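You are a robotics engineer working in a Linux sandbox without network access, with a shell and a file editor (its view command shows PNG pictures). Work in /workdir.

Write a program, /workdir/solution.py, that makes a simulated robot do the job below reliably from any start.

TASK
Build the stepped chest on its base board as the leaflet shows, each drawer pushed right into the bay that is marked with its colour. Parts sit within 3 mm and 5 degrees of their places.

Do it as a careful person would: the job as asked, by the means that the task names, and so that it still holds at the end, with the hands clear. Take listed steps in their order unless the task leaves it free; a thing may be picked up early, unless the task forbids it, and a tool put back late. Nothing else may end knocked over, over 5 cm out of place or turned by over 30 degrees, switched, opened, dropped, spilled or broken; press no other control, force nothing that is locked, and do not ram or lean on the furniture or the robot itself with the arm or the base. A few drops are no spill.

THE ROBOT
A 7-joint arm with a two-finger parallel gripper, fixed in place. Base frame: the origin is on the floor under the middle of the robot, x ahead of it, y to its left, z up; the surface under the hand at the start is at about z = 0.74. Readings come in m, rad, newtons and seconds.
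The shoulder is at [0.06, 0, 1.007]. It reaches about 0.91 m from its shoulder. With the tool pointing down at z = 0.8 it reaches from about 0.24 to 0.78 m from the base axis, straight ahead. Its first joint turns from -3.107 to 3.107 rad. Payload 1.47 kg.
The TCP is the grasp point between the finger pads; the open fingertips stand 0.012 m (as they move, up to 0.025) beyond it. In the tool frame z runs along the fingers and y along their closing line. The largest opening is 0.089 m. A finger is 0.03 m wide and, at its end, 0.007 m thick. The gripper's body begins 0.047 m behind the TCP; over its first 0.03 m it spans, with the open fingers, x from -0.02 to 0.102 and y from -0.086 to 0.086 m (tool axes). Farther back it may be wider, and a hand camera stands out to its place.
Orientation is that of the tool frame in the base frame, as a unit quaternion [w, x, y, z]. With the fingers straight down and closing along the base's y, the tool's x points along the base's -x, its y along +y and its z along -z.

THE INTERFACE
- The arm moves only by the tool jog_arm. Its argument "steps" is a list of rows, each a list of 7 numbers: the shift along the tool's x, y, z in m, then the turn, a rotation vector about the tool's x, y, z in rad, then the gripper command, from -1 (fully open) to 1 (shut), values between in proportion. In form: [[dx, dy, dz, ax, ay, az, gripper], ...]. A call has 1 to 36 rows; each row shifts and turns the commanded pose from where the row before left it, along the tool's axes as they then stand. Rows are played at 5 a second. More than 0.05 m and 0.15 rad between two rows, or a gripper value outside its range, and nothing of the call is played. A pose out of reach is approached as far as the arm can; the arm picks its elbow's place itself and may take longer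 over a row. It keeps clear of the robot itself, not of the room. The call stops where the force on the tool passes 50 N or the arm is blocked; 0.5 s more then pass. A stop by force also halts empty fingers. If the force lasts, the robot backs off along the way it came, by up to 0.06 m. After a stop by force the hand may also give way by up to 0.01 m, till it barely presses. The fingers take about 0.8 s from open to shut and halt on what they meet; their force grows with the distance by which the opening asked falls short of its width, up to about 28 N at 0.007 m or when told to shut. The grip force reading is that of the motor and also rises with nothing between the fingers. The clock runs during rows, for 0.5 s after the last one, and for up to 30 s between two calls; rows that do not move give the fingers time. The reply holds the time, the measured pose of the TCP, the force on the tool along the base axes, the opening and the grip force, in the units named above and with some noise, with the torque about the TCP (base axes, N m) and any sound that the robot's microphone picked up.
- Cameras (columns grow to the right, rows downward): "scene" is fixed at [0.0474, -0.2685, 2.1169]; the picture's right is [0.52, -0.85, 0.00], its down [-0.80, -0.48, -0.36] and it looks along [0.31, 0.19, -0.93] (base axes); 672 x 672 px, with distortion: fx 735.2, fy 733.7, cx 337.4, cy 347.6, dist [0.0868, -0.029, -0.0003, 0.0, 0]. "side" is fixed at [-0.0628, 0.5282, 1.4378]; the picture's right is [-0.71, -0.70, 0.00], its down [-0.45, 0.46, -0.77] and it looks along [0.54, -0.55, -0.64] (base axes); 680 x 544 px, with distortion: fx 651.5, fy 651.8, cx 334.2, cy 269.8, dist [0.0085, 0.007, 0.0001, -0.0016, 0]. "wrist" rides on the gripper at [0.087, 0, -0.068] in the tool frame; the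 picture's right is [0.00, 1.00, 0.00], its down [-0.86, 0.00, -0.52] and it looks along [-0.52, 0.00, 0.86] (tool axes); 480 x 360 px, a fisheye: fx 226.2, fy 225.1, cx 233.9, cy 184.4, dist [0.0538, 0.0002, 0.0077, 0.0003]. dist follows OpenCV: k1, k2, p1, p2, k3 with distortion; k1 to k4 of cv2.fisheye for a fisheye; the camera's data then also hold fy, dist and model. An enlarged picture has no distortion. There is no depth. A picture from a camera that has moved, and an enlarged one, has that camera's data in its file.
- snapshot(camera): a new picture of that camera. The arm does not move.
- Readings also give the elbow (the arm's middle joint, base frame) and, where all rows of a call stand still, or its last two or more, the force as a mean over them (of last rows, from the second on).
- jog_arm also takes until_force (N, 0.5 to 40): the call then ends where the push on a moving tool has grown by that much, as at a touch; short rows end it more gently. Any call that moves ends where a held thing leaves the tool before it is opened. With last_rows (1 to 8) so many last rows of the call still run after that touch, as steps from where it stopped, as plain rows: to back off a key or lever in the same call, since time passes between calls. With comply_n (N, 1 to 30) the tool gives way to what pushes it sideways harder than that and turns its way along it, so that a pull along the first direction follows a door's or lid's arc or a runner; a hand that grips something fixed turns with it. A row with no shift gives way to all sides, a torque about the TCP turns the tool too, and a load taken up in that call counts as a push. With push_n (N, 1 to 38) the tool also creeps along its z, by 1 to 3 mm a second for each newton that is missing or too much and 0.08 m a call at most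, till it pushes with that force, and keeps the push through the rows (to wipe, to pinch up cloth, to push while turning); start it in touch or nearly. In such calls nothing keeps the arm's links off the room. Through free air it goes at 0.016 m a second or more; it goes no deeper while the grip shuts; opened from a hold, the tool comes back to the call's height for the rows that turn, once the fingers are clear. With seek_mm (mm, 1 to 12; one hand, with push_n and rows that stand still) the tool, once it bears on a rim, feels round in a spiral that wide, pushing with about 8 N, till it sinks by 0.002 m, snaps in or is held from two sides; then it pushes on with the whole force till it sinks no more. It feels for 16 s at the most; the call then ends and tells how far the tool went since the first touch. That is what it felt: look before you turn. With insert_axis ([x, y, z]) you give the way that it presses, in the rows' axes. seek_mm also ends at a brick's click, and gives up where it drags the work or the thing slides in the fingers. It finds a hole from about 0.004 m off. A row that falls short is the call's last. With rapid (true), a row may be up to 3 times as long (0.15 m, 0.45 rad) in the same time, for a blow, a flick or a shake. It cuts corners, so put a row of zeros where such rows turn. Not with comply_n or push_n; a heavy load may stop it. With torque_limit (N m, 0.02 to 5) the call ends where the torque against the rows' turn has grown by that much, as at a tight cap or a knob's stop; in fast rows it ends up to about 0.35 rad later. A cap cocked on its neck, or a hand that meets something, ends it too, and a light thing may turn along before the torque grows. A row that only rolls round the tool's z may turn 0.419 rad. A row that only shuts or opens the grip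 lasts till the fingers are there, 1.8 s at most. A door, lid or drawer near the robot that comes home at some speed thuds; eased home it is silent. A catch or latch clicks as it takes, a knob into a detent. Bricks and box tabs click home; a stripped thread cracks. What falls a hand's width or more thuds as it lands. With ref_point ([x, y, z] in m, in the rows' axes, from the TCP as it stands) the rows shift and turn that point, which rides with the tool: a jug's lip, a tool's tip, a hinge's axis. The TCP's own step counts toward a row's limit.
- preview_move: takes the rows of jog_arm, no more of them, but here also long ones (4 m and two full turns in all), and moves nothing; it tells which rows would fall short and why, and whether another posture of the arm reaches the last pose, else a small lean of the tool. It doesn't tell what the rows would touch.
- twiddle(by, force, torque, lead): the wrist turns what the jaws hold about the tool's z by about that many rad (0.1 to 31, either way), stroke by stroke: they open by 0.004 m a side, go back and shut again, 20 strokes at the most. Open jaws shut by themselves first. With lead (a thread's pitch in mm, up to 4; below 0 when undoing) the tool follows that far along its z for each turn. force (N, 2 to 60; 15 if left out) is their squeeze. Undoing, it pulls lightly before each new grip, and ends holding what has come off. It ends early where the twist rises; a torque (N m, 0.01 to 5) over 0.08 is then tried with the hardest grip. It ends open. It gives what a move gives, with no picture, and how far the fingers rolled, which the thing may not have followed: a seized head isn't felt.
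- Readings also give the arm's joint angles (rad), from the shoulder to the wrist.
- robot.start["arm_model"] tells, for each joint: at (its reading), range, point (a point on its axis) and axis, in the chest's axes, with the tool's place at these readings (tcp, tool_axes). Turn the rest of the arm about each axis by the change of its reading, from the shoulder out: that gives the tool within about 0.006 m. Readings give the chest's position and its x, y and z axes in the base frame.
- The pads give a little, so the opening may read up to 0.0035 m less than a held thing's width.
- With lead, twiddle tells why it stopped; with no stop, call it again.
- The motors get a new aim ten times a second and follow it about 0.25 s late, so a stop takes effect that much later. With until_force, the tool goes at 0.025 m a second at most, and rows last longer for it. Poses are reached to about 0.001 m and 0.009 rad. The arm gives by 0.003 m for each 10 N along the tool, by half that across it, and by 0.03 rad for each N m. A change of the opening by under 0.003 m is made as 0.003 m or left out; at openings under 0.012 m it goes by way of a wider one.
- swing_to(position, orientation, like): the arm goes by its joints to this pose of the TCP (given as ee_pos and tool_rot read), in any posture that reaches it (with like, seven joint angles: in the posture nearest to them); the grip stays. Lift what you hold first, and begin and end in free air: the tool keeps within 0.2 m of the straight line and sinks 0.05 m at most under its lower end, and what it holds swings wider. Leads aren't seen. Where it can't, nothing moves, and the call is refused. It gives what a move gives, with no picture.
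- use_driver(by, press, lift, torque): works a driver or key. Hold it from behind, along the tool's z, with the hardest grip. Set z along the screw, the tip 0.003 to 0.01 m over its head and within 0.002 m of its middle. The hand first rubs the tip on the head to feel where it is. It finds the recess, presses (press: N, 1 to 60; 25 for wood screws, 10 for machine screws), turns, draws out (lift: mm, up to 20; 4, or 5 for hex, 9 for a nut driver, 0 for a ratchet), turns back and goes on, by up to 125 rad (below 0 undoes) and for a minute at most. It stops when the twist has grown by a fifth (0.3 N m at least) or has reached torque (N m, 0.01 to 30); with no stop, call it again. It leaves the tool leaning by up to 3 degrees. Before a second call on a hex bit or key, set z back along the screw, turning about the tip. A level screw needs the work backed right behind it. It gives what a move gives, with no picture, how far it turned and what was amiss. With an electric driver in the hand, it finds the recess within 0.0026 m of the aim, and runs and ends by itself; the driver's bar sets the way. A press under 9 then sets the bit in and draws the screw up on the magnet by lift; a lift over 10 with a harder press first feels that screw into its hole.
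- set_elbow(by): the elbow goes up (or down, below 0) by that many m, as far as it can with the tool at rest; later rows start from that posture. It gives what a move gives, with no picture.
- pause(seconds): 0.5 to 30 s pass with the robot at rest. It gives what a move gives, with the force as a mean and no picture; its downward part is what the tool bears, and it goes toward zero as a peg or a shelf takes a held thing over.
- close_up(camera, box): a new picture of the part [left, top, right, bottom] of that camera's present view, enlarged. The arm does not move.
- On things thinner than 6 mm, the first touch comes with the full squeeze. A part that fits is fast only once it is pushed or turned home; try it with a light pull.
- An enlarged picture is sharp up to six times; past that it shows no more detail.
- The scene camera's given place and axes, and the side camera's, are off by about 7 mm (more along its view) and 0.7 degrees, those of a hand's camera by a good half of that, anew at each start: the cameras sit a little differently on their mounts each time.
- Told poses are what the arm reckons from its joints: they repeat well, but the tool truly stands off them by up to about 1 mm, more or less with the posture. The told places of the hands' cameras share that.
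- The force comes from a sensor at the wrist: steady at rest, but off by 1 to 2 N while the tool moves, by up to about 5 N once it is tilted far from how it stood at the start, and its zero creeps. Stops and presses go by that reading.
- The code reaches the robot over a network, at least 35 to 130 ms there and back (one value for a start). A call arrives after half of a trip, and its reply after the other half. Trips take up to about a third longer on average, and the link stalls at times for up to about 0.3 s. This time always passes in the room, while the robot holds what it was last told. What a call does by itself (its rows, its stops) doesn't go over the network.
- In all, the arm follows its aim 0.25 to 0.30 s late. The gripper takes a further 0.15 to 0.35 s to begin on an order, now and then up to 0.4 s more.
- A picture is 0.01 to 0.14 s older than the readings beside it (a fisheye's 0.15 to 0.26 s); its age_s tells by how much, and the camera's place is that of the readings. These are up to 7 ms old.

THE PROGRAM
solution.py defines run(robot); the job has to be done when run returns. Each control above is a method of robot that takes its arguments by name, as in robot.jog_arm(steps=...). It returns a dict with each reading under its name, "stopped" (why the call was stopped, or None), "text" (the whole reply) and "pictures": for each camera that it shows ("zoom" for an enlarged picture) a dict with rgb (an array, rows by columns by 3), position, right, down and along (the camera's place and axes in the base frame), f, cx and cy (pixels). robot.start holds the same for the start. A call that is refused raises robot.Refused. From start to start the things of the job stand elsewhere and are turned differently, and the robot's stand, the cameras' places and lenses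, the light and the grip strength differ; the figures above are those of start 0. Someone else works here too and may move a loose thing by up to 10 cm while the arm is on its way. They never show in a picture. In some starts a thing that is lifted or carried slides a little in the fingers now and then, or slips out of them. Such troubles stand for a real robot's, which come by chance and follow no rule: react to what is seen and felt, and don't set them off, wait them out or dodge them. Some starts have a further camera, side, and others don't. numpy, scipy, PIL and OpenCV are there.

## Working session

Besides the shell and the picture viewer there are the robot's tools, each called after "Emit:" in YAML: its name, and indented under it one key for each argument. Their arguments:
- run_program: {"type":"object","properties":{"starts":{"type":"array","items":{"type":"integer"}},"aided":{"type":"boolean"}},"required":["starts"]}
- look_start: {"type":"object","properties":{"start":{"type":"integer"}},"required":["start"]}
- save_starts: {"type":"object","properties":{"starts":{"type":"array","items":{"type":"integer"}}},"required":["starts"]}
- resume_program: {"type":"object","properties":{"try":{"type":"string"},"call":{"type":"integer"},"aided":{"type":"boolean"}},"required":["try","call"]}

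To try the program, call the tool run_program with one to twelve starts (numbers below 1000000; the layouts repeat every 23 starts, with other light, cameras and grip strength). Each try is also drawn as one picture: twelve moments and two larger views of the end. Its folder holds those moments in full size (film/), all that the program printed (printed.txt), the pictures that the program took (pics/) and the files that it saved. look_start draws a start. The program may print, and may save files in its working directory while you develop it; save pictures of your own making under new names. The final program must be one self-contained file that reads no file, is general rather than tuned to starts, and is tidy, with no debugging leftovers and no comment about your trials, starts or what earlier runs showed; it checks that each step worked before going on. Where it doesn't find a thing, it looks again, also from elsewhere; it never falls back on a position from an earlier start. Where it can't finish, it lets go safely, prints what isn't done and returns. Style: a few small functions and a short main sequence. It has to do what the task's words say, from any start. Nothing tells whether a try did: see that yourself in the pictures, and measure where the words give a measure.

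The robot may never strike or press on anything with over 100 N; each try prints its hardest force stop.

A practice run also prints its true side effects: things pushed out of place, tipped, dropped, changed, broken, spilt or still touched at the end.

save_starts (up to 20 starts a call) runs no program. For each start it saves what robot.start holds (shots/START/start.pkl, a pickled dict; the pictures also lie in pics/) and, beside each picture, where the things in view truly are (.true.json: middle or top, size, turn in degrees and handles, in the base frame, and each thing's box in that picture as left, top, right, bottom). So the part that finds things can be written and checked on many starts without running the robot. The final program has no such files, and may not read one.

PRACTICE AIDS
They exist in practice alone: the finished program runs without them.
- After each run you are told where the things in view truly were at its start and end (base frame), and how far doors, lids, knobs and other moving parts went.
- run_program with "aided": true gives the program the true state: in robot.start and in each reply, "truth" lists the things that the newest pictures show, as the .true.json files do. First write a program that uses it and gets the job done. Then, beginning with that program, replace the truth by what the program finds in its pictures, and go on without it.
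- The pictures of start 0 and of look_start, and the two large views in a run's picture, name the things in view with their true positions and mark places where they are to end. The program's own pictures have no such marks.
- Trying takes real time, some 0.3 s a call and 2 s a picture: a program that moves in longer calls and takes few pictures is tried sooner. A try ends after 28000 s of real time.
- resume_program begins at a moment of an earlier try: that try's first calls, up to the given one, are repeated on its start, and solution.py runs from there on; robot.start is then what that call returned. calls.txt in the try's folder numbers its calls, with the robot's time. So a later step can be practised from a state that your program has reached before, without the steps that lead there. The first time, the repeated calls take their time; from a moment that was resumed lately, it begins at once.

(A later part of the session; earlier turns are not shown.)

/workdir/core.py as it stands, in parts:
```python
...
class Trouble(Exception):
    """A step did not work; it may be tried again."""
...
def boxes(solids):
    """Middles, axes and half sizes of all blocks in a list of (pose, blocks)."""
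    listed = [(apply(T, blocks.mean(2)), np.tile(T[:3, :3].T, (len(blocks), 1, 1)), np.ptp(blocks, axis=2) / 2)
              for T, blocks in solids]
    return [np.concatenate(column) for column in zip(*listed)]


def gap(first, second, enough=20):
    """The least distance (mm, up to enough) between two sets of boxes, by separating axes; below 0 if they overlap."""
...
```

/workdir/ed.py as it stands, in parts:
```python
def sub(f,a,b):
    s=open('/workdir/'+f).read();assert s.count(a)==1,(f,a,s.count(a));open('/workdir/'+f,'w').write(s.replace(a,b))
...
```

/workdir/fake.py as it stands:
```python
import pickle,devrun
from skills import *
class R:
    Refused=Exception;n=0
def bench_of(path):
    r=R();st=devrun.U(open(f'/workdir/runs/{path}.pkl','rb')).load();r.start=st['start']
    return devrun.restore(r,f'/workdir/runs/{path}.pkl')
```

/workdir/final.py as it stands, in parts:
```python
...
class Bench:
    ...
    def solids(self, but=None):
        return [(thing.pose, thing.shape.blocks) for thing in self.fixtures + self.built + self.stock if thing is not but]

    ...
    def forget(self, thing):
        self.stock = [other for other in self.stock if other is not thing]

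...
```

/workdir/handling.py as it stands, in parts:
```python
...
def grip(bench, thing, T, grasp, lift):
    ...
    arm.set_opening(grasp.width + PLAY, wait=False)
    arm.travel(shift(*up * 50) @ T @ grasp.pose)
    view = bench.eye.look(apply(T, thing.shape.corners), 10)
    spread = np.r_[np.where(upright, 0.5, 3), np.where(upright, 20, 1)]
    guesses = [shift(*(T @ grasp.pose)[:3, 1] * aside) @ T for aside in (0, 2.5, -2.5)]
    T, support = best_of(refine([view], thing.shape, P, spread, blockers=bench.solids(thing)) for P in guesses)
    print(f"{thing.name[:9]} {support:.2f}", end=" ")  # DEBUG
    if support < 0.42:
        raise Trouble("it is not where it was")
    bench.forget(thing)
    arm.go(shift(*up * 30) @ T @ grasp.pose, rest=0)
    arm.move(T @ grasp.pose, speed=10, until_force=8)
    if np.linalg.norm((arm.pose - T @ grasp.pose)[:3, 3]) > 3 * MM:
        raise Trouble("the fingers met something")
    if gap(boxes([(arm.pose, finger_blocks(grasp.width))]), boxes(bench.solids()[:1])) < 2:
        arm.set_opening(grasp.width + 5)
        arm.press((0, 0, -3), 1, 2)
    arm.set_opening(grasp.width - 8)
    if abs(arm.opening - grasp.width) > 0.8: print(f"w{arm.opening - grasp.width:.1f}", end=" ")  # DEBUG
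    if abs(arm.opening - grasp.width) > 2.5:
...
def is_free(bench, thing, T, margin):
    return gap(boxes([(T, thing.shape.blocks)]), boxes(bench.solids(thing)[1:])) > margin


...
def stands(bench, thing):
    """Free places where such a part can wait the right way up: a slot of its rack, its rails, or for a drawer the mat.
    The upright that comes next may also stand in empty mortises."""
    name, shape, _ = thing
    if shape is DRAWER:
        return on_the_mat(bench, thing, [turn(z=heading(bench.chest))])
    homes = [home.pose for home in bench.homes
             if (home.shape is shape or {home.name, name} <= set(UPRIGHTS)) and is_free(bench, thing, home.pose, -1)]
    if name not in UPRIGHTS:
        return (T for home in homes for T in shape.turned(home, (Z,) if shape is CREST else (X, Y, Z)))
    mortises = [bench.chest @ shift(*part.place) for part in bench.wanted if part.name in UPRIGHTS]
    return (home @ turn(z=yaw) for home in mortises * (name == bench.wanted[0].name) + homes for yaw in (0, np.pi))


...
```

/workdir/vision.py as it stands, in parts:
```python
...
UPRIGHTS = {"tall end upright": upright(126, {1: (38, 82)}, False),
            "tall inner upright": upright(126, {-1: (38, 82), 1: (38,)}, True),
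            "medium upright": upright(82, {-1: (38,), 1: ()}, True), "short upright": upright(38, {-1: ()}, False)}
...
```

```bash
cd /workdir && cat skills.py; sed -n 1,14p bench.py; sed -n 345,367p core.py
```

```text
from handling import *


# ---------------------------------------------------------------- the kinds of parts

LEANS = (0, 0.18, 0.35, 0.5, 0.65, 0.8)
FRONT, RIGHT, LEFT = -np.pi / 2, 0, np.pi
UP, OUT = (0, 0, 1), (0, -1, 0)
SHELF_EDGE = (0, -39.5, 1)


def bay_sides(bench, place):
    """The two uprights of the bay at that place."""
    return [thing for thing in bench.built[:4] if abs((inv(place) @ thing.pose)[0, 3]) < 40 * MM]


def fit_upright(bench, part, place):
    """A leaning hand grips nearer the front, so that it clears the taller upright beside the place."""
    top = part.shape.size[Z] - 7.5
    take(bench, part, place, [pinch((0, -45 * lean, top), 18 - 6 * lean, 9, FRONT, lean) for lean in LEANS], 35)
    insert(bench, place, [Thing("base board", BASE, bench.chest)], UP, (0, 0, -12), 12, -1.5)
    let_go(bench.arm, (0, 0, 45))


def fit_panel(bench, part, place):
    take(bench, part, place, [pinch((2, 0, part.shape.size[2]), 16, 4, RIGHT, lean) for lean in LEANS], 40)
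    entry = ROOFS[max(0, BAYS.index(part.place[0]) - 1)]
    insert(bench, place, bay_sides(bench, place), UP, (0, 0, 0), entry, -1.5, (0, 45, 0))
    let_go(bench.arm, (0, 0, 45))


def fit_crest(bench, part, place):
    """For the longest reach the hand leans away from its camera, which would otherwise meet the rack."""
    grasps = [pinch((0, 0, 23), 13 - 8 * abs(lean), 6, side, lean)
              for lean in (*LEANS, -0.8, -0.95, -1.05, -1.15) for side in (RIGHT, LEFT)]
    take(bench, part, place, grasps, 30)
    guides = [thing for thing in bench.built if thing.shape is WIDE_TOP]
    insert(bench, place, guides, UP, (0, 0, -7.5), 7.5, -1.5, (0, 30, 0))
    let_go(bench.arm, (0, 0, 45))


def fit_wide_top(bench, part, place):
    take(bench, part, place, [pinch((0, 25, 8), 7.5, 68.7, FRONT)], 25)
    insert(bench, place, bay_sides(bench, place), UP, (0, 0, 0), 7.5, -1.5)
    let_go(bench.arm, (0, 0, 45))


def press_down(bench, place):
    """Presses on a top board beside its slot, and rubs it about till it sinks if it rides on the tenon."""
    arm, tip = bench.arm, place @ pinch((10, 0, 8), 0, 0, FRONT).pose
    arm.set_opening(0, wait=False)
    arm.go(shift(z=14) @ tip)
    arm.press((0, 0, -15), 2, 3)
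    print(f"high {(arm.pose - tip)[2, 3] / MM:.1f}", end=" ")  # DEBUG
    if (arm.pose - tip)[2, 3] > 2.5 * MM:
        arm.move(rest=10, push_n=8, seek_mm=4)
        print(f"sought {(arm.pose - tip)[:3, 3] / MM}", arm.reply["stopped"], end=" ")  # DEBUG
    arm.glide((0, 0, 20), speed=10, rest=0)


def fit_narrow_top(bench, part, place):
    """The taller upright leaves no room for a finger, so the board is set down behind its place and pushed home."""
    arm = bench.arm
    take(bench, part, place, [pinch((0, 50, 8), 11, 57.8, FRONT)], 25)
    insert(bench, place @ shift(0.7, 12.5), bay_sides(bench, place), UP, (0, 0, 0), 12, 7.5, (14, 0, 0))
    let_go(arm, (0, 0, 20))
    pusher = place @ pinch((2, 46.9 + 15 - 1, 8), 10, 24, FRONT).pose
    arm.go(pusher @ shift(-23, 0, -22), rest=0)
    arm.set_opening(24)
    arm.go(pusher @ shift(-23), speed=10)
    arm.move(pusher, speed=2, until_force=3, rest=2)
    arm.go(pusher @ shift(-5), pusher @ shift(-5, 0, -30), rest=0)
    press_down(bench, place)
    arm.go(pusher @ shift(-5, 0, -45), rest=2)


def push_home(bench, part, place, face, distance):
    """Pushes a part's point face (mm) to its place with the edges of the fingertips.
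    At the finished chest the hand leans more, to clear the knobs above."""
    arm, out = bench.arm, bench.chest[:3, :3] @ OUT
    pusher = place @ corner_pinch(face, 20, FRONT, 0.25 if bench.wanted else 0.33).pose
    start = shift(*out * (distance + 22)) @ pusher
    if np.linalg.norm((arm.pose - start)[:3, 3]) > 35 * MM:
        arm.set_opening(20, wait=False)
        arm.travel(start)
    arm.go(start, speed=15, rest=0)
    arm.set_opening(20)
    left = (arm.pose - pusher)[:3, 3] @ out / MM
    for force, enough in ((2.5, 1.2), (2.5, 1.2), (5, 2.5)):
        if left > enough:
            arm.press(-out * left, 3, force)
            left = (arm.pose - pusher)[:3, 3] @ out / MM
            print(f"push {left:.1f}", *[np.round(arm.reply["force"])] * bool(arm.reply["stopped"]), end=" ")  # DEBUG
    arm.go(shift(*out * (30 + max(left, 0))) @ pusher, speed=10, rest=0)
    arm.set_opening(70)
    if left > 3:
        bench.stock.insert(0, Thing(part.name, part.shape, shift(*out * left) @ place))
        raise Trouble("it does not slide home")


def sticking_out(bench, part, place):
    """How far (mm) such a part sticks out of its bay, if one lies there; it then leaves the stock."""
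    for thing in bench.find(part.name):
        for T in part.shape.alike(thing.pose):
            x, y, z, *turns = step_between(place, T) / MM
            if -62 < y < 3 and np.hypot(x, z) < 4 and np.linalg.norm(turns) < 100:
                bench.forget(thing)
                return -y
    return None


def fit_shelf(bench, part, place):
    distance = sticking_out(bench, part, place)
    if distance is None:
        distance = 20
        take(bench, part, place, [corner_pinch((0, -25.5, -2), 52.8, FRONT, 0.25)], 25)
        insert(bench, place @ shift(z=0.3), bay_sides(bench, place), OUT, (0, 39.5, 3), 80, distance)
        let_go(bench.arm, bench.chest[:3, :3] @ OUT * 25)
    push_home(bench, part, place, SHELF_EDGE, distance)


def fit_drawer(bench, part, place):
    """The fingertips push beside the knob, at a height where the hand clears the boards above."""
    distance, lowest = sticking_out(bench, part, place), part.place[2] == 0
    if distance is None:
        distance = 40 if lowest else 25
        take(bench, part, place, [corner_pinch((0, 19, 15), 46.6, FRONT, 0.25)], 30)
        insert(bench, place @ shift(z=3), bay_sides(bench, place), OUT, (0, 78, 0), 80, distance)
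        let_go(bench.arm, bench.chest[:3, :3] @ OUT * 40)
    push_home(bench, part, place, (0, 0, 28 if lowest and part.place[0] < BAYS[2] else 12), distance)


# ---------------------------------------------------------------- the job

def offset_from(place, shape, T):
    """How far (mm) the corners of the shape at T are from their places."""
    corners = apply(place, shape.corners)
    return min(np.linalg.norm(apply(P, shape.corners) - corners, axis=1).max() for P in shape.alike(T)) / MM


def borne_out(bench, shape, place, views):
    """Whether the pictures show the shape in that place."""
    T, support = refine(views, shape, place, (0.7, 0.5, 0.3, 3, 3, 10) if shape is SHELF else (1, 1, 2, 20, 20, 20),
                        (2, 1.2, 0.7, 0.7), bench.solids())
    print(f"ok {support:.2f} {offset_from(place, shape, T):.1f}", end=" ")  # DEBUG
    needed = 0.85 if shape in (NARROW_TOP, WIDE_TOP) else FAMILIAR if len(views) > 1 else LIKELY
    return support > needed and offset_from(place, shape, T) < 3


def in_place(bench, part, place):
    """Looks whether the part sits in its place, in doubt from all sides; a drawer is told by the colour of its front."""
    view = bench.eye.look(apply(place, part.shape.corners), 10)
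    if part.shape is DRAWER:
        differences = np.linalg.norm(bench.marks - colour_along([view], place, (-20, 0, 8), (20, 0, 8)), axis=1)
        print(differences.round(), end="")  # DEBUG
        return DRAWER_NAMES[differences.argmin()] == part.name
    return (borne_out(bench, part.shape, place, [view])
            or borne_out(bench, part.shape, place, bench.close_views(part.shape, place)))


def already_there(bench, part, place):
    """Whether a part that got away has dropped right into its place; it then leaves the stock."""
    for thing in bench.find(part.name):
        if offset_from(place, part.shape, thing.pose) < 2.5:
            bench.forget(thing)
            return True
    return False


def back_off(bench):
    """After a mishap: puts down what is still held, or takes the empty fingers away and looks round there."""
    arm = bench.arm
    bench.last_seen = arm.pose[:3, 3]
    if arm.holding:
        return unload(bench, neatly=arm.dice.random() < 0.7)
    arm.set_opening(arm.opening + 8)
    arm.move(arm.aim @ shift(z=-30), speed=10, until_force=10)
    arm.set_opening(FULL_OPENING, wait=False)
    bench.hunt(bench.last_seen, SURE)


def try_to_fit(bench, part, place):
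    """Returns whether the part is then seen in its place; if not, it is looked for from all sides."""
    part.fit(bench, part, place)
    if in_place(bench, part, place):
        return True
    print(f"\n!! {part.name}: not seen in place @{bench.arm.robot.n}  ", end=" ")  # DEBUG
    back_off(bench)
    if bench.lacks(part.name):
        bench.examine(part.name, part.shape, place)
    return False


def fit(bench, part):
    """Fits one part, and tries again from wherever it has got to if that goes wrong."""
    place, trouble = bench.chest @ shift(*part.place), None
    for _ in range(12):
        try:
            if trouble:
                back_off(bench)
            trouble = None
            if already_there(bench, part, place) or try_to_fit(bench, part, place):
                bench.wanted.remove(part)
                bench.built.append(Thing(part.name, part.shape, place))
                return
        except (Trouble, bench.arm.robot.Refused) as reason:
            trouble = reason
            print(f"\n!! {part.name}: {trouble} @{bench.arm.robot.n} w{bench.arm.opening:.1f}", (apply(inv(bench.chest), bench.arm.pose[:3, 3]) * 1e3).round(), end=" ")  # DEBUG
    raise Lost(trouble or "it is not seen in its place")


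PLAN = [Part(name, shape, (x, 0, 0), fit_upright) for (name, shape), x in zip(UPRIGHTS.items(), COLUMNS)]
PLAN += [Part(name, shape, (x, 37.3, 0), fit_panel) for (name, shape), x in zip(PANELS.items(), BAYS)]
PLAN += [Part("narrow top board", NARROW_TOP, (BAYS[bay] + 5.55, 0, ROOFS[bay]), fit_narrow_top) for bay in (2, 1)]
PLAN += [Part("wide top board", WIDE_TOP, (BAYS[0], 0, ROOFS[0]), fit_wide_top)]
PLAN += [Part("shelf board", SHELF, (BAYS[bay], -4.5, ROOFS[level]), fit_shelf) for bay, level in ((0, 2), (0, 1), (1, 2))]
PLAN += [Part(name, DRAWER, (BAYS[bay], -42.7, z), fit_drawer)
         for bay, name in enumerate(DRAWER_NAMES) for z in FLOORS[:3 - bay]]
PLAN += [Part("crest strip", CREST, (BAYS[0], 28, ROOFS[0] + 8), fit_crest)]


def look_over(bench):
    """Pushes the shelves home once more, since a drawer can drag its shelf along,
    and then each drawer that is seen to have crept out of its bay."""
    front = apply(bench.chest, box_corners([(-95, 95), (-62, -40), (0, 130)]) * MM)
    stand = bench.eye.viewpoint(front.mean(0), 0.25, pose(rotation=bench.chest[:3, :3]) @ hand(FRONT, 0.45), 0.25)
    shelves, drawers = ([pair for pair in zip(PLAN, bench.built) if pair[0].shape is shape] for shape in (SHELF, DRAWER))
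    for part, shelf in shelves:
        push_home(bench, part, shelf.pose, SHELF_EDGE, 8)
    bench.arm.travel(stand)
    view = bench.eye.look(front)
    for part, drawer in drawers:
        T, support = best_of(refine([view], DRAWER, drawer.pose @ shift(y=-out), (0.7, 3, 0.3, 3, 3, 10),
                                    blockers=bench.solids(drawer)) for out in (0, 4, 8))
        print(f"out {(inv(T) @ drawer.pose)[Y, 3] / MM:.1f} {support:.2f}", end=" ")  # DEBUG
        if support > LIKELY and (inv(T) @ drawer.pose)[Y, 3] > 3.5 * MM:
            bench.stock.append(drawer._replace(pose=T))
            fit_drawer(bench, part, drawer.pose)


def finish(bench):
    """Puts down what the hand still holds and takes the hand clear."""
    arm = bench.arm
    with suppress(Trouble, Lost, arm.robot.Refused):
        if arm.holding:
            unload(bench, neatly=False)
    with suppress(Trouble, arm.robot.Refused):
        if arm.holding:
            arm.glide((0, 0, -300), speed=5, until_force=4)
            let_go(arm, (0, 0, 30))
        arm.travel(pose([0.42, 0, 1.1]) @ hand(0))


def run(robot):
    bench = Bench(Arm(robot), PLAN)
    try:
        bench.take_stock()
        for part in PLAN:
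            fit(bench, part)
        look_over(bench)
    except (Trouble, Lost, robot.Refused) as reason:
        print(f"Stopped: {reason}.")
        print("Not done:", ", ".join(part.name for part in bench.wanted) or "the last check of the drawers")
    finish(bench)
from collections import namedtuple
from itertools import chain, islice, product
from scipy.optimize import linear_sum_assignment
from hunt import *


# ---------------------------------------------------------------- the bench

Part = namedtuple("Part", "name shape place fit")
Thing = namedtuple("Thing", "name shape pose")
SURE, FAMILIAR, LIKELY = 0.78, 0.7, 0.6  # the support needed for a new place, for a known one, and at the least
CHEST_ROOM = np.array([[(-105, 105), (-66, 54), (-2, 200)]]) * MM
DRAWER_ROOM = np.array([[(-38, 38), (-112, 0), (0, 100)]]) * MM
DRAWER_NAMES = ("left bay drawer", "middle bay drawer", "right bay drawer")
        self.arm, self.lens = arm, arm.robot.start["pictures"]["wrist"]
        self.mount, self.readings = inv(arm.pose) @ camera_pose(self.lens), 1
        self.error = np.eye(4)

    def look(self, points, margin=6):
        """An enlarged picture of these base-frame points."""
        local = apply(inv(self.arm.pose @ self.mount @ self.error), points)
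        radius = np.hypot(local[:, 0], local[:, 1]) + 1e-9
        angle = np.arctan2(radius, local[:, 2])
        angle *= 1 + sum(k * angle ** (2 * n + 2) for n, k in enumerate(self.lens["dist"]))
        pixels = local[:, :2] * (angle / radius)[:, None] * self.lens["f"] + [self.lens["cx"], self.lens["cy"]]
        size = np.array(self.lens["rgb"].shape[1::-1])
        low = np.clip(pixels.min(0) - margin, [40, 0], size - [80, 40])
        high = np.clip(pixels.max(0) + margin, low + 40, size - [40, 0])
        reply = self.arm.robot.close_up(camera="wrist", box=[*map(float, low), *map(float, high)])
        view, self.readings = View(reply["pictures"]["zoom"], self), self.readings + 1
        self.mount = self.mount @ step_pose(step_between(self.arm.pose @ self.mount, view.told) / self.readings)
        return view

    def viewpoint(self, point, distance, orientation, angle=0.0):
        """The tool pose from which the point lies that far off, at that angle from the fingers' direction."""
        sight = np.array([-np.sin(angle), 0, np.cos(angle)]) * distance
        return pose(point) @ orientation @ pose(-sight - self.mount[:3, 3])
```

```bash
cd /workdir && cat > e1.py <<'EOF'
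from ed import *
sub('handling.py','''        raise Trouble("it is not where it was")
    bench.forget(thing)
''','''        raise Trouble("it is not where it was")
    bench.forget(thing)
    bench.homes = [home._replace(pose=T) if np.allclose(home.pose, thing.pose) else home for home in bench.homes]
''')
sub('handling.py','''    homes = [home.pose for home in bench.homes
             if (home.shape is shape or {home.name, name} <= set(UPRIGHTS)) and is_free(bench, thing, home.pose, -1)]
''','''    parts = boxes(bench.solids(thing)[len(bench.fixtures):])
    homes = [T for kind, other, T in bench.homes
             if (other is shape or {kind, name} <= set(UPRIGHTS)) and gap(boxes([(T, shape.blocks)]), parts) > 0]
''')
EOF
python3 e1.py; cat t68.py; cat t69.py; grep -n "def turned" -A12 vision.py; grep -n "def alike" -A5 vision.py
```

```text
"""offline: can the planner bring a part that lies flat on the mat to a good grasp?  t68.py KS N SEED"""
import sys,time,io,contextlib
from fake import *
import handling
RUNS='033_start23 037_start47 040_start48 037_start49 033_start27 033_start28 033_start29 033_start7 040_start31 037_start56 040_start57 049_start39 055_start41 055_start42 055_start45'.split()
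class Done(Exception): pass
def state(run,k):
    b=bench_of(run+'/cp0')
    for part in PLAN[:k]:
        b.forget([t for t in b.stock if t.name==part.name][0]);b.wanted.remove(part)
        b.built.append(Thing(part.name,part.shape,b.chest@shift(*part.place)))
    b.find=lambda name:[t for t in b.stock if t.name==name]
    return b
def sample_drop(b,part,rng):
    th=[t for t in b.stock if t.name==part.name][0];b.forget(th);shape=part.shape
    A,B=apply(th.pose,shape.middle),apply(b.chest@shift(*part.place),shape.middle)
    for _ in range(3000):
        p=A+(B-A)*rng.uniform()+rng.uniform(-.09,.09,3)
        axis=np.ptp(shape.blocks[0],axis=1).argmin();sign=rng.choice([-1,1])
        if shape is DRAWER: axis,sign=[(2,-1),(2,-1),(2,1),(0,1),(0,-1),(1,1)][rng.integers(6)]
        R=turn(z=rng.uniform(0,6.3))@pose(rotation=Rotation.align_vectors([0,0,-1],np.eye(3)[axis]*sign+1e-6)[0].as_matrix())
        T=pose([*(p-apply(R,shape.middle))[:2],b.floor-apply(R,shape.corners)[:,2].min()])@R
        t=Thing(part.name,shape,T)
        if is_free(b,t,T,1) and apply(inv(b.chest),p)[1]>-.2: b.stock.insert(0,t);return t
LOG=[]
def grip_(b,thing,T,grasp,lift):
    if sys._getframe(1).f_code.co_name=='take': raise Done
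    b.forget(thing);b.load=thing;b.arm.pose=T@grasp.pose
def set_down_(b,T):
    LOG.append('S' if abs(T[2,2])>.9 else 'L');b.stock.insert(0,b.load._replace(pose=T))
def drag_(b,thing):
    tip,move=plan_drag(b,thing);LOG.append('d');b.forget(thing);b.stock.insert(0,thing._replace(pose=shift(*move)@thing.pose))
handling.grip,handling.set_down,handling.drag=grip_,set_down_,drag_
def trial(seed,k):
    rng=np.random.default_rng([seed,k]);run=RUNS[seed%len(RUNS)];b=state(run,k);b.arm.robot.n=0;part=PLAN[k]
    th=sample_drop(b,part,rng);LOG.clear();t=time.process_time();res='LOOP'
    if th is None: return
    b.arm.pose=pose(apply(th.pose,part.shape.middle))
    for _ in range(5):
        try:
            with contextlib.redirect_stdout(io.StringIO()): part.fit(b,part,b.chest@shift(*part.place))
        except Done: res='ok';break
        except Trouble as e: LOG.append('!' * ('cannot' in str(e)))
        except Lost as e: res='LOST';break
    print(seed,k,run,res,''.join(LOG),(apply(inv(b.chest)@th.pose,part.shape.middle)[:2]*1e3).round(),f'{time.process_time()-t:.0f}s',flush=True)
if __name__=='__main__':
    for seed in eval(sys.argv[2]):
        for k in eval(sys.argv[1]): trial(seed,k)
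from t68 import *
import t68
pr=handling.plan_restage
def plan(b,thing,grasps):
    ends = list(islice((T for T in stands(b, thing) if not grasps or any(can_grasp(b, P, g, thing) for g in grasps for P in thing.shape.alike(T))), 10))
    H=grasps_on(thing.shape,thing.pose,b.solids(thing))
    print('  at',(apply(inv(b.chest)@thing.pose,thing.shape.middle)[:2]*1e3).round(),'ends',len(ends),'H',len(H),'ok',sum(can_grasp(b,thing.pose,h,thing) for h in H[:60]),'lay',[len(l) for l in layovers(b,thing,ends)],'spots',len(b.spots),file=sys.stderr)
    return pr(b,thing,grasps)
handling.plan_restage=plan
for s,k in eval(sys.argv[1]): trial(s,k)
37:    def turned(self, T, axes):
38-        """The pose T, and T after half a turn about each of these axes through the middle."""
39-        return [T] + [T @ pose(self.middle) @ turn(*np.eye(3)[axis] * np.pi) @ pose(-self.middle) for axis in axes]
40-
41-    def alike(self, T):
42-        return self.turned(T, self.twins)
43-
44-
45-X, Y, Z = range(3)
46-COLUMNS = (-85.5, -28.5, 28.5, 85.5)
47-BAYS = (-57, 0, 57)
48-FLOORS = (0, 44.3, 88.3)
49-ROOFS = (126, 82, 38)
41:    def alike(self, T):
42-        return self.turned(T, self.twins)
43-
44-
45-X, Y, Z = range(3)
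46-COLUMNS = (-85.5, -28.5, 28.5, 85.5)
```

```bash
cd /workdir && (OMP_NUM_THREADS=1 timeout 560 python3 t68.py '[6]' 'range(15)' > /tmp/a.txt 2>&1 &  OMP_NUM_THREADS=1 timeout 560 python3 t68.py '[19]' 'range(15)' > /tmp/b.txt 2>&1; wait); cat /tmp/a.txt /tmp/b.txt
```

```text
0 6 033_start23 ok LS [171.  42.] 8s
1 6 037_start47 ok LS [271.  66.] 6s
2 6 040_start48 ok LS [357. 165.] 16s
3 6 037_start49 ok LS [154.  86.] 15s
4 6 033_start27 ok LS [400. 165.] 25s
5 6 033_start28 ok LS [194.  38.] 6s
6 6 033_start29 ok LS [ 65. 113.] 6s
7 6 033_start7 ok LS [304. 134.] 5s
8 6 040_start31 ok LS [206.  88.] 10s
9 6 037_start56 ok LS [ 91. 125.] 4s
10 6 040_start57 ok LS [120. 152.] 14s
11 6 049_start39 ok LS [181.  68.] 12s
12 6 055_start41 ok LS [ 49. 143.] 5s
13 6 055_start42 LOST  [159.  28.] 11s
14 6 055_start45 ok LS [ 89. 117.] 6s
0 19 033_start23 ok LS [ -5. 125.] 7s
1 19 037_start47 ok LS [291.  42.] 9s
2 19 040_start48 ok LS [159. 121.] 15s
3 19 037_start49 ok LS [425.  25.] 16s
4 19 033_start27 ok LS [314.  -1.] 9s
5 19 033_start28 ok LS [394.  19.] 11s
6 19 033_start29 ok LS [267.  45.] 8s
7 19 033_start7 ok LS [299. 145.] 11s
8 19 040_start31 ok LS [286. 190.] 8s
9 19 037_start56 ok LS [232.  29.] 11s
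10 19 040_start57 ok LS [145.  96.] 12s
11 19 049_start39 ok LS [323.   5.] 10s
12 19 055_start41 ok LS [157. 166.] 10s
13 19 055_start42 LOOP ddddd [-45.  92.] 45s
14 19 055_start45 ok LS [224.  31.] 15s
```

```bash
cd /workdir && cat mk.sh && ./mk.sh None 4 '{1:0.5,2:0.3}' && cat solution.py && cat devrun.py
```

```text
#!/bin/bash
# mk.sh RESUME UNTIL DROP
sed -e "s|^RESUME=.*|RESUME=$1|" -e "s|^UNTIL=.*|UNTIL=${2:-20}|" -e "s|^DROP=.*|DROP=${3:-{\}}|" /workdir/dev_main.py > /workdir/solution.py; grep -E '^(RESUME|UNTIL|DROP)' /workdir/solution.py | tr '\n' ' '
RESUME=None UNTIL=4 DROP={1:0.5,2:0.3} import sys,time
sys.path.insert(0,'/workdir')
import devrun
from skills import *
RESUME=None
UNTIL=4
DROP={1:0.5,2:0.3}
def run(robot):
    robot=devrun.Counting(robot);out=sys.stdout;sys.stdout=open('dbg.txt','w',buffering=1)
    try:
        import json,os
        sf='/workdir/runs/'+str(RESUME).split('/')[0]+'/slots.json'
        devrun.SLOTS[:]=json.load(open(sf)) if os.path.exists(sf) else [t for t in robot.start.get('truth',[]) if 'panel' in t['name'] or 'crest' in t['name']]
        json.dump(devrun.SLOTS,open('slots.json','w'))
        if RESUME: bench=devrun.restore(robot,'/workdir/runs/'+RESUME+'.pkl')
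        else: bench=Bench(Arm(robot),PLAN);bench.take_stock();devrun.save(bench,0);print(f'cp0@{robot.n}')
        if RESUME and RESUME.endswith('cpc'): bench.arm.aim=bench.arm.pose # AIMFIX
        devrun.spy();devrun.spy_slot();devrun.drops(bench,DROP)
        for k,part in list(enumerate(PLAN))[len(bench.built):UNTIL]:
            fit(bench,part)
            devrun.save(bench,k+1)
            print(f' cp{k+1}@{robot.n} v{len(devrun.VIEWS)}')
        if UNTIL==20: look_over(bench);finish(bench);print()
    except (Trouble,Lost) as e: print('TROUBLE',e);devrun.save(bench,'x');print('cpx@',robot.n)
    finally:
        devrun.dump();print('cpu',round(time.process_time()));sys.stdout=out
        L=open('dbg.txt').read().split('\n');print('built',len(bench.built),'|',' | '.join(l[3:l.index('@')+5] for l in L if l.startswith('!!'))[:700],[l[l.index('TROUBLE'):] for l in L if 'TROUBLE' in l],L[-2])
"""development hooks: logs every fit with its pictures"""
import sys,pickle,copy,traceback,time
sys.path.insert(0,'/workdir')
import numpy as np
import core,vision
np.set_printoptions(suppress=True,precision=1,linewidth=200)
TRUTH=[];LOG=[];VIEWS=[];EXTRA=[]
_refine=vision.refine
def refine(views,shape,T,*a,**k):
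    o=_refine(views,shape,T,*a,**k)
    if len(views)<=2 or 'examine' in [f.name for f in traceback.extract_stack(limit=3)]:
        ids=[]
        for v in views:
            if not hasattr(v,'nr'): v.nr=len(VIEWS);VIEWS.append(bare(v))
            ids.append(v.nr)
        LOG.append(dict(who=sys._getframe(1).f_code.co_name,ids=ids,shape=shape,T0=T,T=o[0],sup=o[1],a=a,k=k))
    return o
vision.refine=refine
def bare(v):
    w=copy.copy(v);w.smooth=None;w.eye=copy.copy(v.eye);w.eye.arm=None;w.eye.lens=None;return w
def dump():
    P(open('log.pkl','wb')).dump((LOG,VIEWS,EXTRA))
def load(run):
    import glob,cv2
    L,V,X=U(open(glob.glob(f'/workdir/runs/{run}/log.pkl')[0],'rb')).load()
    for v in V+[v for x in X or [] for v in x[2]]: v.smooth=cv2.GaussianBlur(np.sqrt(v.rgb.astype(np.float32)),(0,0),0.7)
    return L,V,X
class Counting:
    def __init__(s,robot,n=0):
        global CALLS;CALLS=open('trace.txt','w');s.__dict__.update(r=robot,n=n,start=robot.start,Refused=robot.Refused)
    def __getattr__(s,k):
        f=getattr(s.r,k)
        def g(*a,**kw):
            s.n+=1;r=f(*a,**kw)
            if r.get('truth'): TRUTH[:]=r['truth']
            if 'ee_pos' in r and k!='close_up':
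                who=[x.name for x in traceback.extract_stack()[-7:-1] if x.name not in('<genexpr>','move','go','g')][-3:]
                CALLS.write(f"{s.n} {k} {'/'.join(who)} p{(np.array(r['ee_pos'])*1e3).round(1)} q{' '.join(f'{x:.2f}' for x in r['joint angles'])} w{r['grip_width']*1e3:.1f} F{np.round(r['force'],1)} {r['stopped'] or ''} {r.get('sound','') or ''}\n");CALLS.flush()
            elif k=='preview_move' and 'fall short' in r['text']: CALLS.write(f"{s.n} {r['text'][:200]}\n")
            return r
        return g
def shapes():
    v=vision
    return [v.BASE,*v.UPRIGHTS.values(),*v.PANELS.values(),v.CREST,v.NARROW_TOP,v.WIDE_TOP,v.SHELF,v.DRAWER,v.UPRIGHT_RACK,v.PANEL_RACK,v.TABLE,v.LEAFLET,v.UNDERLAY,v.TOP_RAILS,v.SHELF_RAILS]
class P(pickle.Pickler):
    def persistent_id(s,o):
        for i,x in enumerate(shapes()):
            if o is x: return i
class U(pickle.Unpickler):
    def persistent_load(s,i): return shapes()[i]
def save(bench,tag):
    import skills
    a=bench.arm
    st=dict(mount=(bench.eye.mount,bench.eye.readings),error=bench.eye.error,grip=a.grip,aim=a.aim,holding=a.holding,wanted=[skills.PLAN.index(p) for p in bench.wanted],start=dict(a.robot.start),
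        extra={k:v for k,v in bench.__dict__.items() if k not in('arm','eye','wanted')})
    st['start']['pictures']={'wrist':st['start']['pictures']['wrist']}
    P(open(f'cp{tag}.pkl','wb')).dump(st)
def restore(robot,path):
    import skills
    st=U(open(path,'rb')).load();now=robot.start;robot.start=st['start']
    b=skills.Bench.__new__(skills.Bench);b.arm=core.Arm(robot);b.eye=core.Eye(b.arm)
    b.arm.read(now,False);b.arm.aim=st['aim'];b.arm.grip=st['grip'];b.arm.holding=st['holding'];b.eye.error=st['error']
    if 'mount' in st: b.eye.mount,b.eye.readings=st['mount']
    b.wanted=[skills.PLAN[i] for i in st['wanted']]
    b.failed=[];b.__dict__.update(st['extra']);return b
def drops(bench,table):
    """practice only: opens the fingers part of the way through a carry; table = {part index: share} or a probability"""
    import handling
    rng=np.random.default_rng(int(abs(bench.chest[0,3])*1e7))
    if not isinstance(table,dict): table={k:rng.uniform(0,1) for k in range(20) if rng.uniform()<table}
    arm=bench.arm;go=arm.go
    def dropping(*path,**kw):
        k=len(bench.built)
        if sys._getframe(1).f_code.co_name=='carry' and k in table:
            go(*path[:1+int(table.pop(k)*(len(path)-1))],rest=0)
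            arm.set_opening(arm.opening+10);arm.set_opening(0)
            raise core.Trouble('DROPPED')
        return go(*path,**kw)
    arm.go=dropping

def spy():
    """aided practice: prints the in-hand estimate against the truth"""
    import handling
    mh=handling.measure_held
    def m(bench,trust):
        h=mh(bench,trust);name,shape,_=bench.load
        T=bench.arm.pose@h;c=core.apply(T,shape.middle)
        ts=[t for t in TRUTH if np.linalg.norm(np.array(t['centre'])-c)<.02]
        if ts:
            t=min(ts,key=lambda t:np.linalg.norm(np.array(t['centre'])-c))
            print('<',((np.array(t['centre'])-c)@bench.chest[:3,:3]*1e3).round(1),'tilt',t.get('tilt'),round(np.degrees(np.arccos(min(1,abs(T[2,2])))),1),'>',end=' ')
        return h
    handling.measure_held=m

def spy_slot():
    """aided practice: at the mouth, where the held part truly is against the nearest true slot, and what is believed"""
    import handling
    lu,mg=handling.line_up,handling.measure_guides;slots=[]
    def guides(bench,gs,point):
        D=mg(bench,gs,point)
        if gs and gs[0].name=='slot': print('\n    G',(D[:3,3]@bench.chest[:3,:3]*1e3).round(1),end=' ')
        return D
    def line(bench,stand,mouth,lead,way):
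        h=lu(bench,stand,mouth,lead,way);name,shape,_=bench.load
        T=bench.arm.pose@h;c=core.apply(T,shape.middle)
        ts=[t for t in TRUTH if t['name']==name]
        if ts and SLOTS:
            t=ts[0];s=min(SLOTS,key=lambda s:np.linalg.norm((np.array(s['centre'])-c)[:2]))
            d=np.array(t['centre'])-s['centre']
            if np.linalg.norm(d[:2])<.02:
                R=core.turn(z=np.radians(s['yaw']))[:3,:3]
                print('SLOT',(d@R*1e3).round(0),'aim',((core.apply(mouth,lead)-s['centre'])@R*1e3).round(1)[:2],end=' ')
        return h
    handling.line_up,handling.measure_guides=line,guides
SLOTS=[]
```

Emit:
run_program:
  starts: [41,42,45,39]

```text
start 41: the program ran to its end; ended at 396 s after 230 calls; force stops 0; side effects: none; picture: runs/056_start41/film.png
truly, at the start (base frame, m): tall end upright middle [0.725, 0.239, 0.819], turned -78.0 degrees; tall inner upright middle [0.746, 0.14, 0.819], turned -78.0 degrees; medium upright middle [0.715, 0.286, 0.797], turned -78.0 degrees; short upright middle [0.735, 0.191, 0.775], turned -78.0 degrees; tall back panel middle [0.674, -0.286, 0.807], turned -86.0 degrees; medium back panel middle [0.669, -0.216, 0.787], turned -86.0 degrees; short back panel middle [0.679, -0.355, 0.775], turned -86.0 degrees; wide top board middle [0.405, 0.311, 0.764], turned -90.0 degrees; narrow top board middle [0.405, 0.208, 0.764], turned -90.0 degrees; narrow top board middle [0.405, 0.115, 0.764], turned -90.0 degrees; crest strip middle [0.685, -0.425, 0.77], turned -86.0 degrees; blue chest drawer middle [0.565, -0.297, 0.758], turned 57.0 degrees; shelf board middle [0.559, 0.335, 0.763], turned -97.0 degrees; blue chest drawer middle [0.426, -0.237, 0.758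], turned -96.0 degrees; shelf board middle [0.548, 0.251, 0.763], turned -97.0 degrees; blue chest drawer middle [0.443, -0.466, 0.758], turned -35.0 degrees
truly, at the end (base frame, m): tall end upright middle [0.566, 0.056, 0.819], turned -90.0 degrees; tall inner upright middle [0.566, -0.003, 0.819], turned -90.0 degrees; medium upright middle [0.566, -0.06, 0.797], turned -90.0 degrees; short upright middle [0.566, -0.115, 0.775], turned -90.0 degrees; tall back panel middle [0.674, -0.286, 0.807], turned -86.0 degrees; medium back panel middle [0.669, -0.216, 0.787], turned -86.0 degrees; short back panel middle [0.679, -0.355, 0.775], turned -86.0 degrees; wide top board middle [0.405, 0.311, 0.764], turned -90.0 degrees; narrow top board middle [0.405, 0.208, 0.764], turned -90.0 degrees; narrow top board middle [0.405, 0.115, 0.764], turned -90.0 degrees; crest strip middle [0.685, -0.425, 0.77], turned -86.0 degrees; blue chest drawer middle [0.565, -0.297, 0.758], turned 57.0 degrees; shelf board middle [0.559, 0.335, 0.763], turned -97.0 degrees; blue chest drawer middle [0.426, -0.237, 0.758], turned -96.0 degrees; shelf board middle [0.548, 0.251, 0.763], turned -97.0 degrees; blue chest drawer middle [0.443, -0.466, 0.758], turned -35.0 degrees
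built 4 | tall inner upright: DROPPED @80 w | medium upright: DROPPED @152  [] cpu 63

start 42: the program ran to its end; ended at 455 s after 267 calls; force stops 0; side effects: none; picture: runs/056_start42/film.png
truly, at the start (base frame, m): tall end upright middle [0.692, 0.076, 0.819], turned -103.0 degrees; tall inner upright middle [0.67, -0.023, 0.819], turned -103.0 degrees; medium upright middle [0.703, 0.123, 0.797], turned -103.0 degrees; short upright middle [0.681, 0.027, 0.775], turned -103.0 degrees; tall back panel middle [0.557, -0.413, 0.807], turned -90.0 degrees; medium back panel middle [0.558, -0.343, 0.787], turned -90.0 degrees; short back panel middle [0.557, -0.483, 0.775], turned -90.0 degrees; wide top board middle [0.282, 0.29, 0.764], turned -80.0 degrees; narrow top board middle [0.3, 0.188, 0.764], turned -80.0 degrees; narrow top board middle [0.316, 0.096, 0.764], turned -80.0 degrees; crest strip middle [0.556, -0.553, 0.77], turned -90.0 degrees; blue chest drawer middle [0.453, -0.427, 0.758], turned -96.0 degrees; shelf board middle [0.552, 0.237, 0.763], turned -109.0 degrees; blue chest drawer middle [0.336, -0.348, 0.758], turned -93.0 degrees; shelf board middle [0.524, 0.156, 0.763], turned -109.0 degrees; blue chest drawer middle [0.336, -0.525, 0.758], turned 24.0 degrees
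truly, at the end (base frame, m): tall end upright middle [0.464, -0.044, 0.819], turned -90.0 degrees; tall inner upright middle [0.465, -0.103, 0.819], turned -90.0 degrees; medium upright middle [0.465, -0.16, 0.797], turned -90.0 degrees; short upright middle [0.465, -0.215, 0.775], turned -90.0 degrees; tall back panel middle [0.557, -0.413, 0.807], turned -90.0 degrees; medium back panel middle [0.558, -0.343, 0.787], turned -90.0 degrees; short back panel middle [0.557, -0.483, 0.775], turned -90.0 degrees; wide top board middle [0.282, 0.29, 0.764], turned -80.0 degrees; narrow top board middle [0.3, 0.188, 0.764], turned -80.0 degrees; narrow top board middle [0.316, 0.096, 0.764], turned -80.0 degrees; crest strip middle [0.556, -0.553, 0.77], turned -90.0 degrees; blue chest drawer middle [0.453, -0.427, 0.758], turned -96.0 degrees; shelf board middle [0.552, 0.237, 0.763], turned -109.0 degrees; blue chest drawer middle [0.336, -0.348, 0.758], turned -93.0 degrees; shelf board middle [0.524, 0.156, 0.763], turned -109.0 degrees; blue chest drawer middle [0.336, -0.525, 0.758], turned 24.0 degrees
built 4 | tall inner upright: DROPPED @79 w | medium upright: DROPPED @145  [] cpu 73

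start 45: the program ran to its end; ended at 1341 s after 587 calls; force stops 0; side effects: none; picture: runs/056_start45/film.png
truly, at the start (base frame, m): tall end upright middle [0.725, 0.121, 0.819], turned -61.0 degrees; tall inner upright middle [0.774, 0.032, 0.819], turned -61.0 degrees; medium upright middle [0.702, 0.163, 0.797], turned -61.0 degrees; short upright middle [0.749, 0.077, 0.775], turned -61.0 degrees; tall back panel middle [0.657, -0.42, 0.807], turned -96.0 degrees; medium back panel middle [0.664, -0.35, 0.787], turned -96.0 degrees; short back panel middle [0.65, -0.489, 0.775], turned -96.0 degrees; wide top board middle [0.392, 0.29, 0.764], turned -88.0 degrees; narrow top board middle [0.395, 0.186, 0.764], turned -88.0 degrees; narrow top board middle [0.398, 0.093, 0.764], turned -88.0 degrees; crest strip middle [0.643, -0.559, 0.77], turned -96.0 degrees; blue chest drawer middle [0.548, -0.436, 0.758], turned 98.0 degrees; shelf board middle [0.504, 0.28, 0.763], turned -90.0 degrees; blue chest drawer middle [0.437, -0.307, 0.758], turned -109.0 degrees; shelf board middle [0.504, 0.195, 0.763], turned -90.0 degrees; blue chest drawer middle [0.393, -0.498, 0.758], turned -86.0 degrees
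truly, at the end (base frame, m): tall end upright middle [0.566, -0.045, 0.819], turned -90.0 degrees; tall inner upright middle [0.778, -0.031, 0.785], turned -79.0 degrees; medium upright middle [0.702, 0.163, 0.797], turned -61.0 degrees; short upright middle [0.749, 0.077, 0.775], turned -61.0 degrees; tall back panel middle [0.657, -0.42, 0.807], turned -96.0 degrees; medium back panel middle [0.664, -0.35, 0.787], turned -96.0 degrees; short back panel middle [0.65, -0.489, 0.775], turned -96.0 degrees; wide top board middle [0.392, 0.29, 0.764], turned -88.0 degrees; narrow top board middle [0.395, 0.186, 0.764], turned -88.0 degrees; narrow top board middle [0.398, 0.093, 0.764], turned -88.0 degrees; crest strip middle [0.643, -0.559, 0.77], turned -96.0 degrees; blue chest drawer middle [0.548, -0.436, 0.758], turned 98.0 degrees; shelf board middle [0.504, 0.28, 0.763], turned -90.0 degrees; blue chest drawer middle [0.437, -0.307, 0.758], turned -109.0 degrees; shelf board middle [0.504, 0.195, 0.763], turned -90.0 degrees; blue chest drawer middle [0.393, -0.498, 0.758], turned -86.0 degrees
built 1 | tall inner upright: DROPPED @79 w | tall inner upright: it had to be drawn into the open @165  | tall inner upright: it had to be drawn into the open @206  | tall inner upright: it had to be drawn into the open @245  | tall inner upright: it had to be drawn into the open @314  | tall inner upright: it had to be drawn into the open @353  | tall inner upright: it had to be drawn into the open @392  | tall inner upright: it had to be drawn into the open @431  | tall inner upright: it had to be drawn into the open @470  | tall inner upright: it had to be drawn into the open @509  | tall inner upright: it had to be drawn into the open @548  | tall inner upright: it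 had to be drawn into the open @ ['TROUBLE it had to be drawn into the open'] cpu 784

start 39: the program ran to its end; ended at 845 s after 477 calls; force stops 0; side effects: none; picture: runs/056_start39/film.png
truly, at the start (base frame, m): tall end upright middle [0.716, 0.047, 0.819], turned -77.0 degrees; tall inner upright middle [0.739, -0.052, 0.819], turned -77.0 degrees; medium upright middle [0.704, 0.094, 0.797], turned -77.0 degrees; short upright middle [0.727, -0.001, 0.775], turned -77.0 degrees; tall back panel middle [0.666, -0.437, 0.807], turned -88.0 degrees; medium back panel middle [0.664, -0.367, 0.787], turned -88.0 degrees; short back panel middle [0.668, -0.507, 0.775], turned -88.0 degrees; wide top board middle [0.408, 0.15, 0.764], turned -83.0 degrees; narrow top board middle [0.42, 0.047, 0.764], turned -83.0 degrees; narrow top board middle [0.431, -0.045, 0.764], turned -83.0 degrees; crest strip middle [0.669, -0.577, 0.77], turned -88.0 degrees; blue chest drawer middle [0.556, -0.42, 0.758], turned -98.0 degrees; shelf board middle [0.529, 0.272, 0.763], turned -91.0 degrees; blue chest drawer middle [0.422, -0.32, 0.758], turned -169.0 degrees; shelf board middle [0.527, 0.187, 0.763], turned -91.0 degrees; blue chest drawer middle [0.434, -0.545, 0.758], turned -84.0 degrees
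truly, at the end (base frame, m): tall end upright middle [0.565, -0.044, 0.819], turned -90.0 degrees; tall inner upright middle [0.566, -0.103, 0.819], turned -90.0 degrees; medium upright middle [0.566, -0.16, 0.797], turned -90.0 degrees; short upright middle [0.566, -0.215, 0.775], turned 90.0 degrees; tall back panel middle [0.666, -0.437, 0.807], turned -88.0 degrees; medium back panel middle [0.664, -0.367, 0.787], turned -88.0 degrees; short back panel middle [0.668, -0.507, 0.775], turned -88.0 degrees; wide top board middle [0.408, 0.15, 0.764], turned -83.0 degrees; narrow top board middle [0.42, 0.047, 0.764], turned -83.0 degrees; narrow top board middle [0.431, -0.045, 0.764], turned -83.0 degrees; crest strip middle [0.669, -0.577, 0.77], turned -88.0 degrees; blue chest drawer middle [0.556, -0.42, 0.758], turned -98.0 degrees; shelf board middle [0.529, 0.272, 0.763], turned -91.0 degrees; blue chest drawer middle [0.422, -0.32, 0.758], turned -169.0 degrees; shelf board middle [0.527, 0.187, 0.763], turned -91.0 degrees; blue chest drawer middle [0.434, -0.545, 0.758], turned -84.0 degrees
built 4 | tall inner upright: DROPPED @95 w | medium upright: DROPPED @162  | medium upright: the fingers met something @305  | medium upright: the fingers met something @344  [] cpu 138
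```

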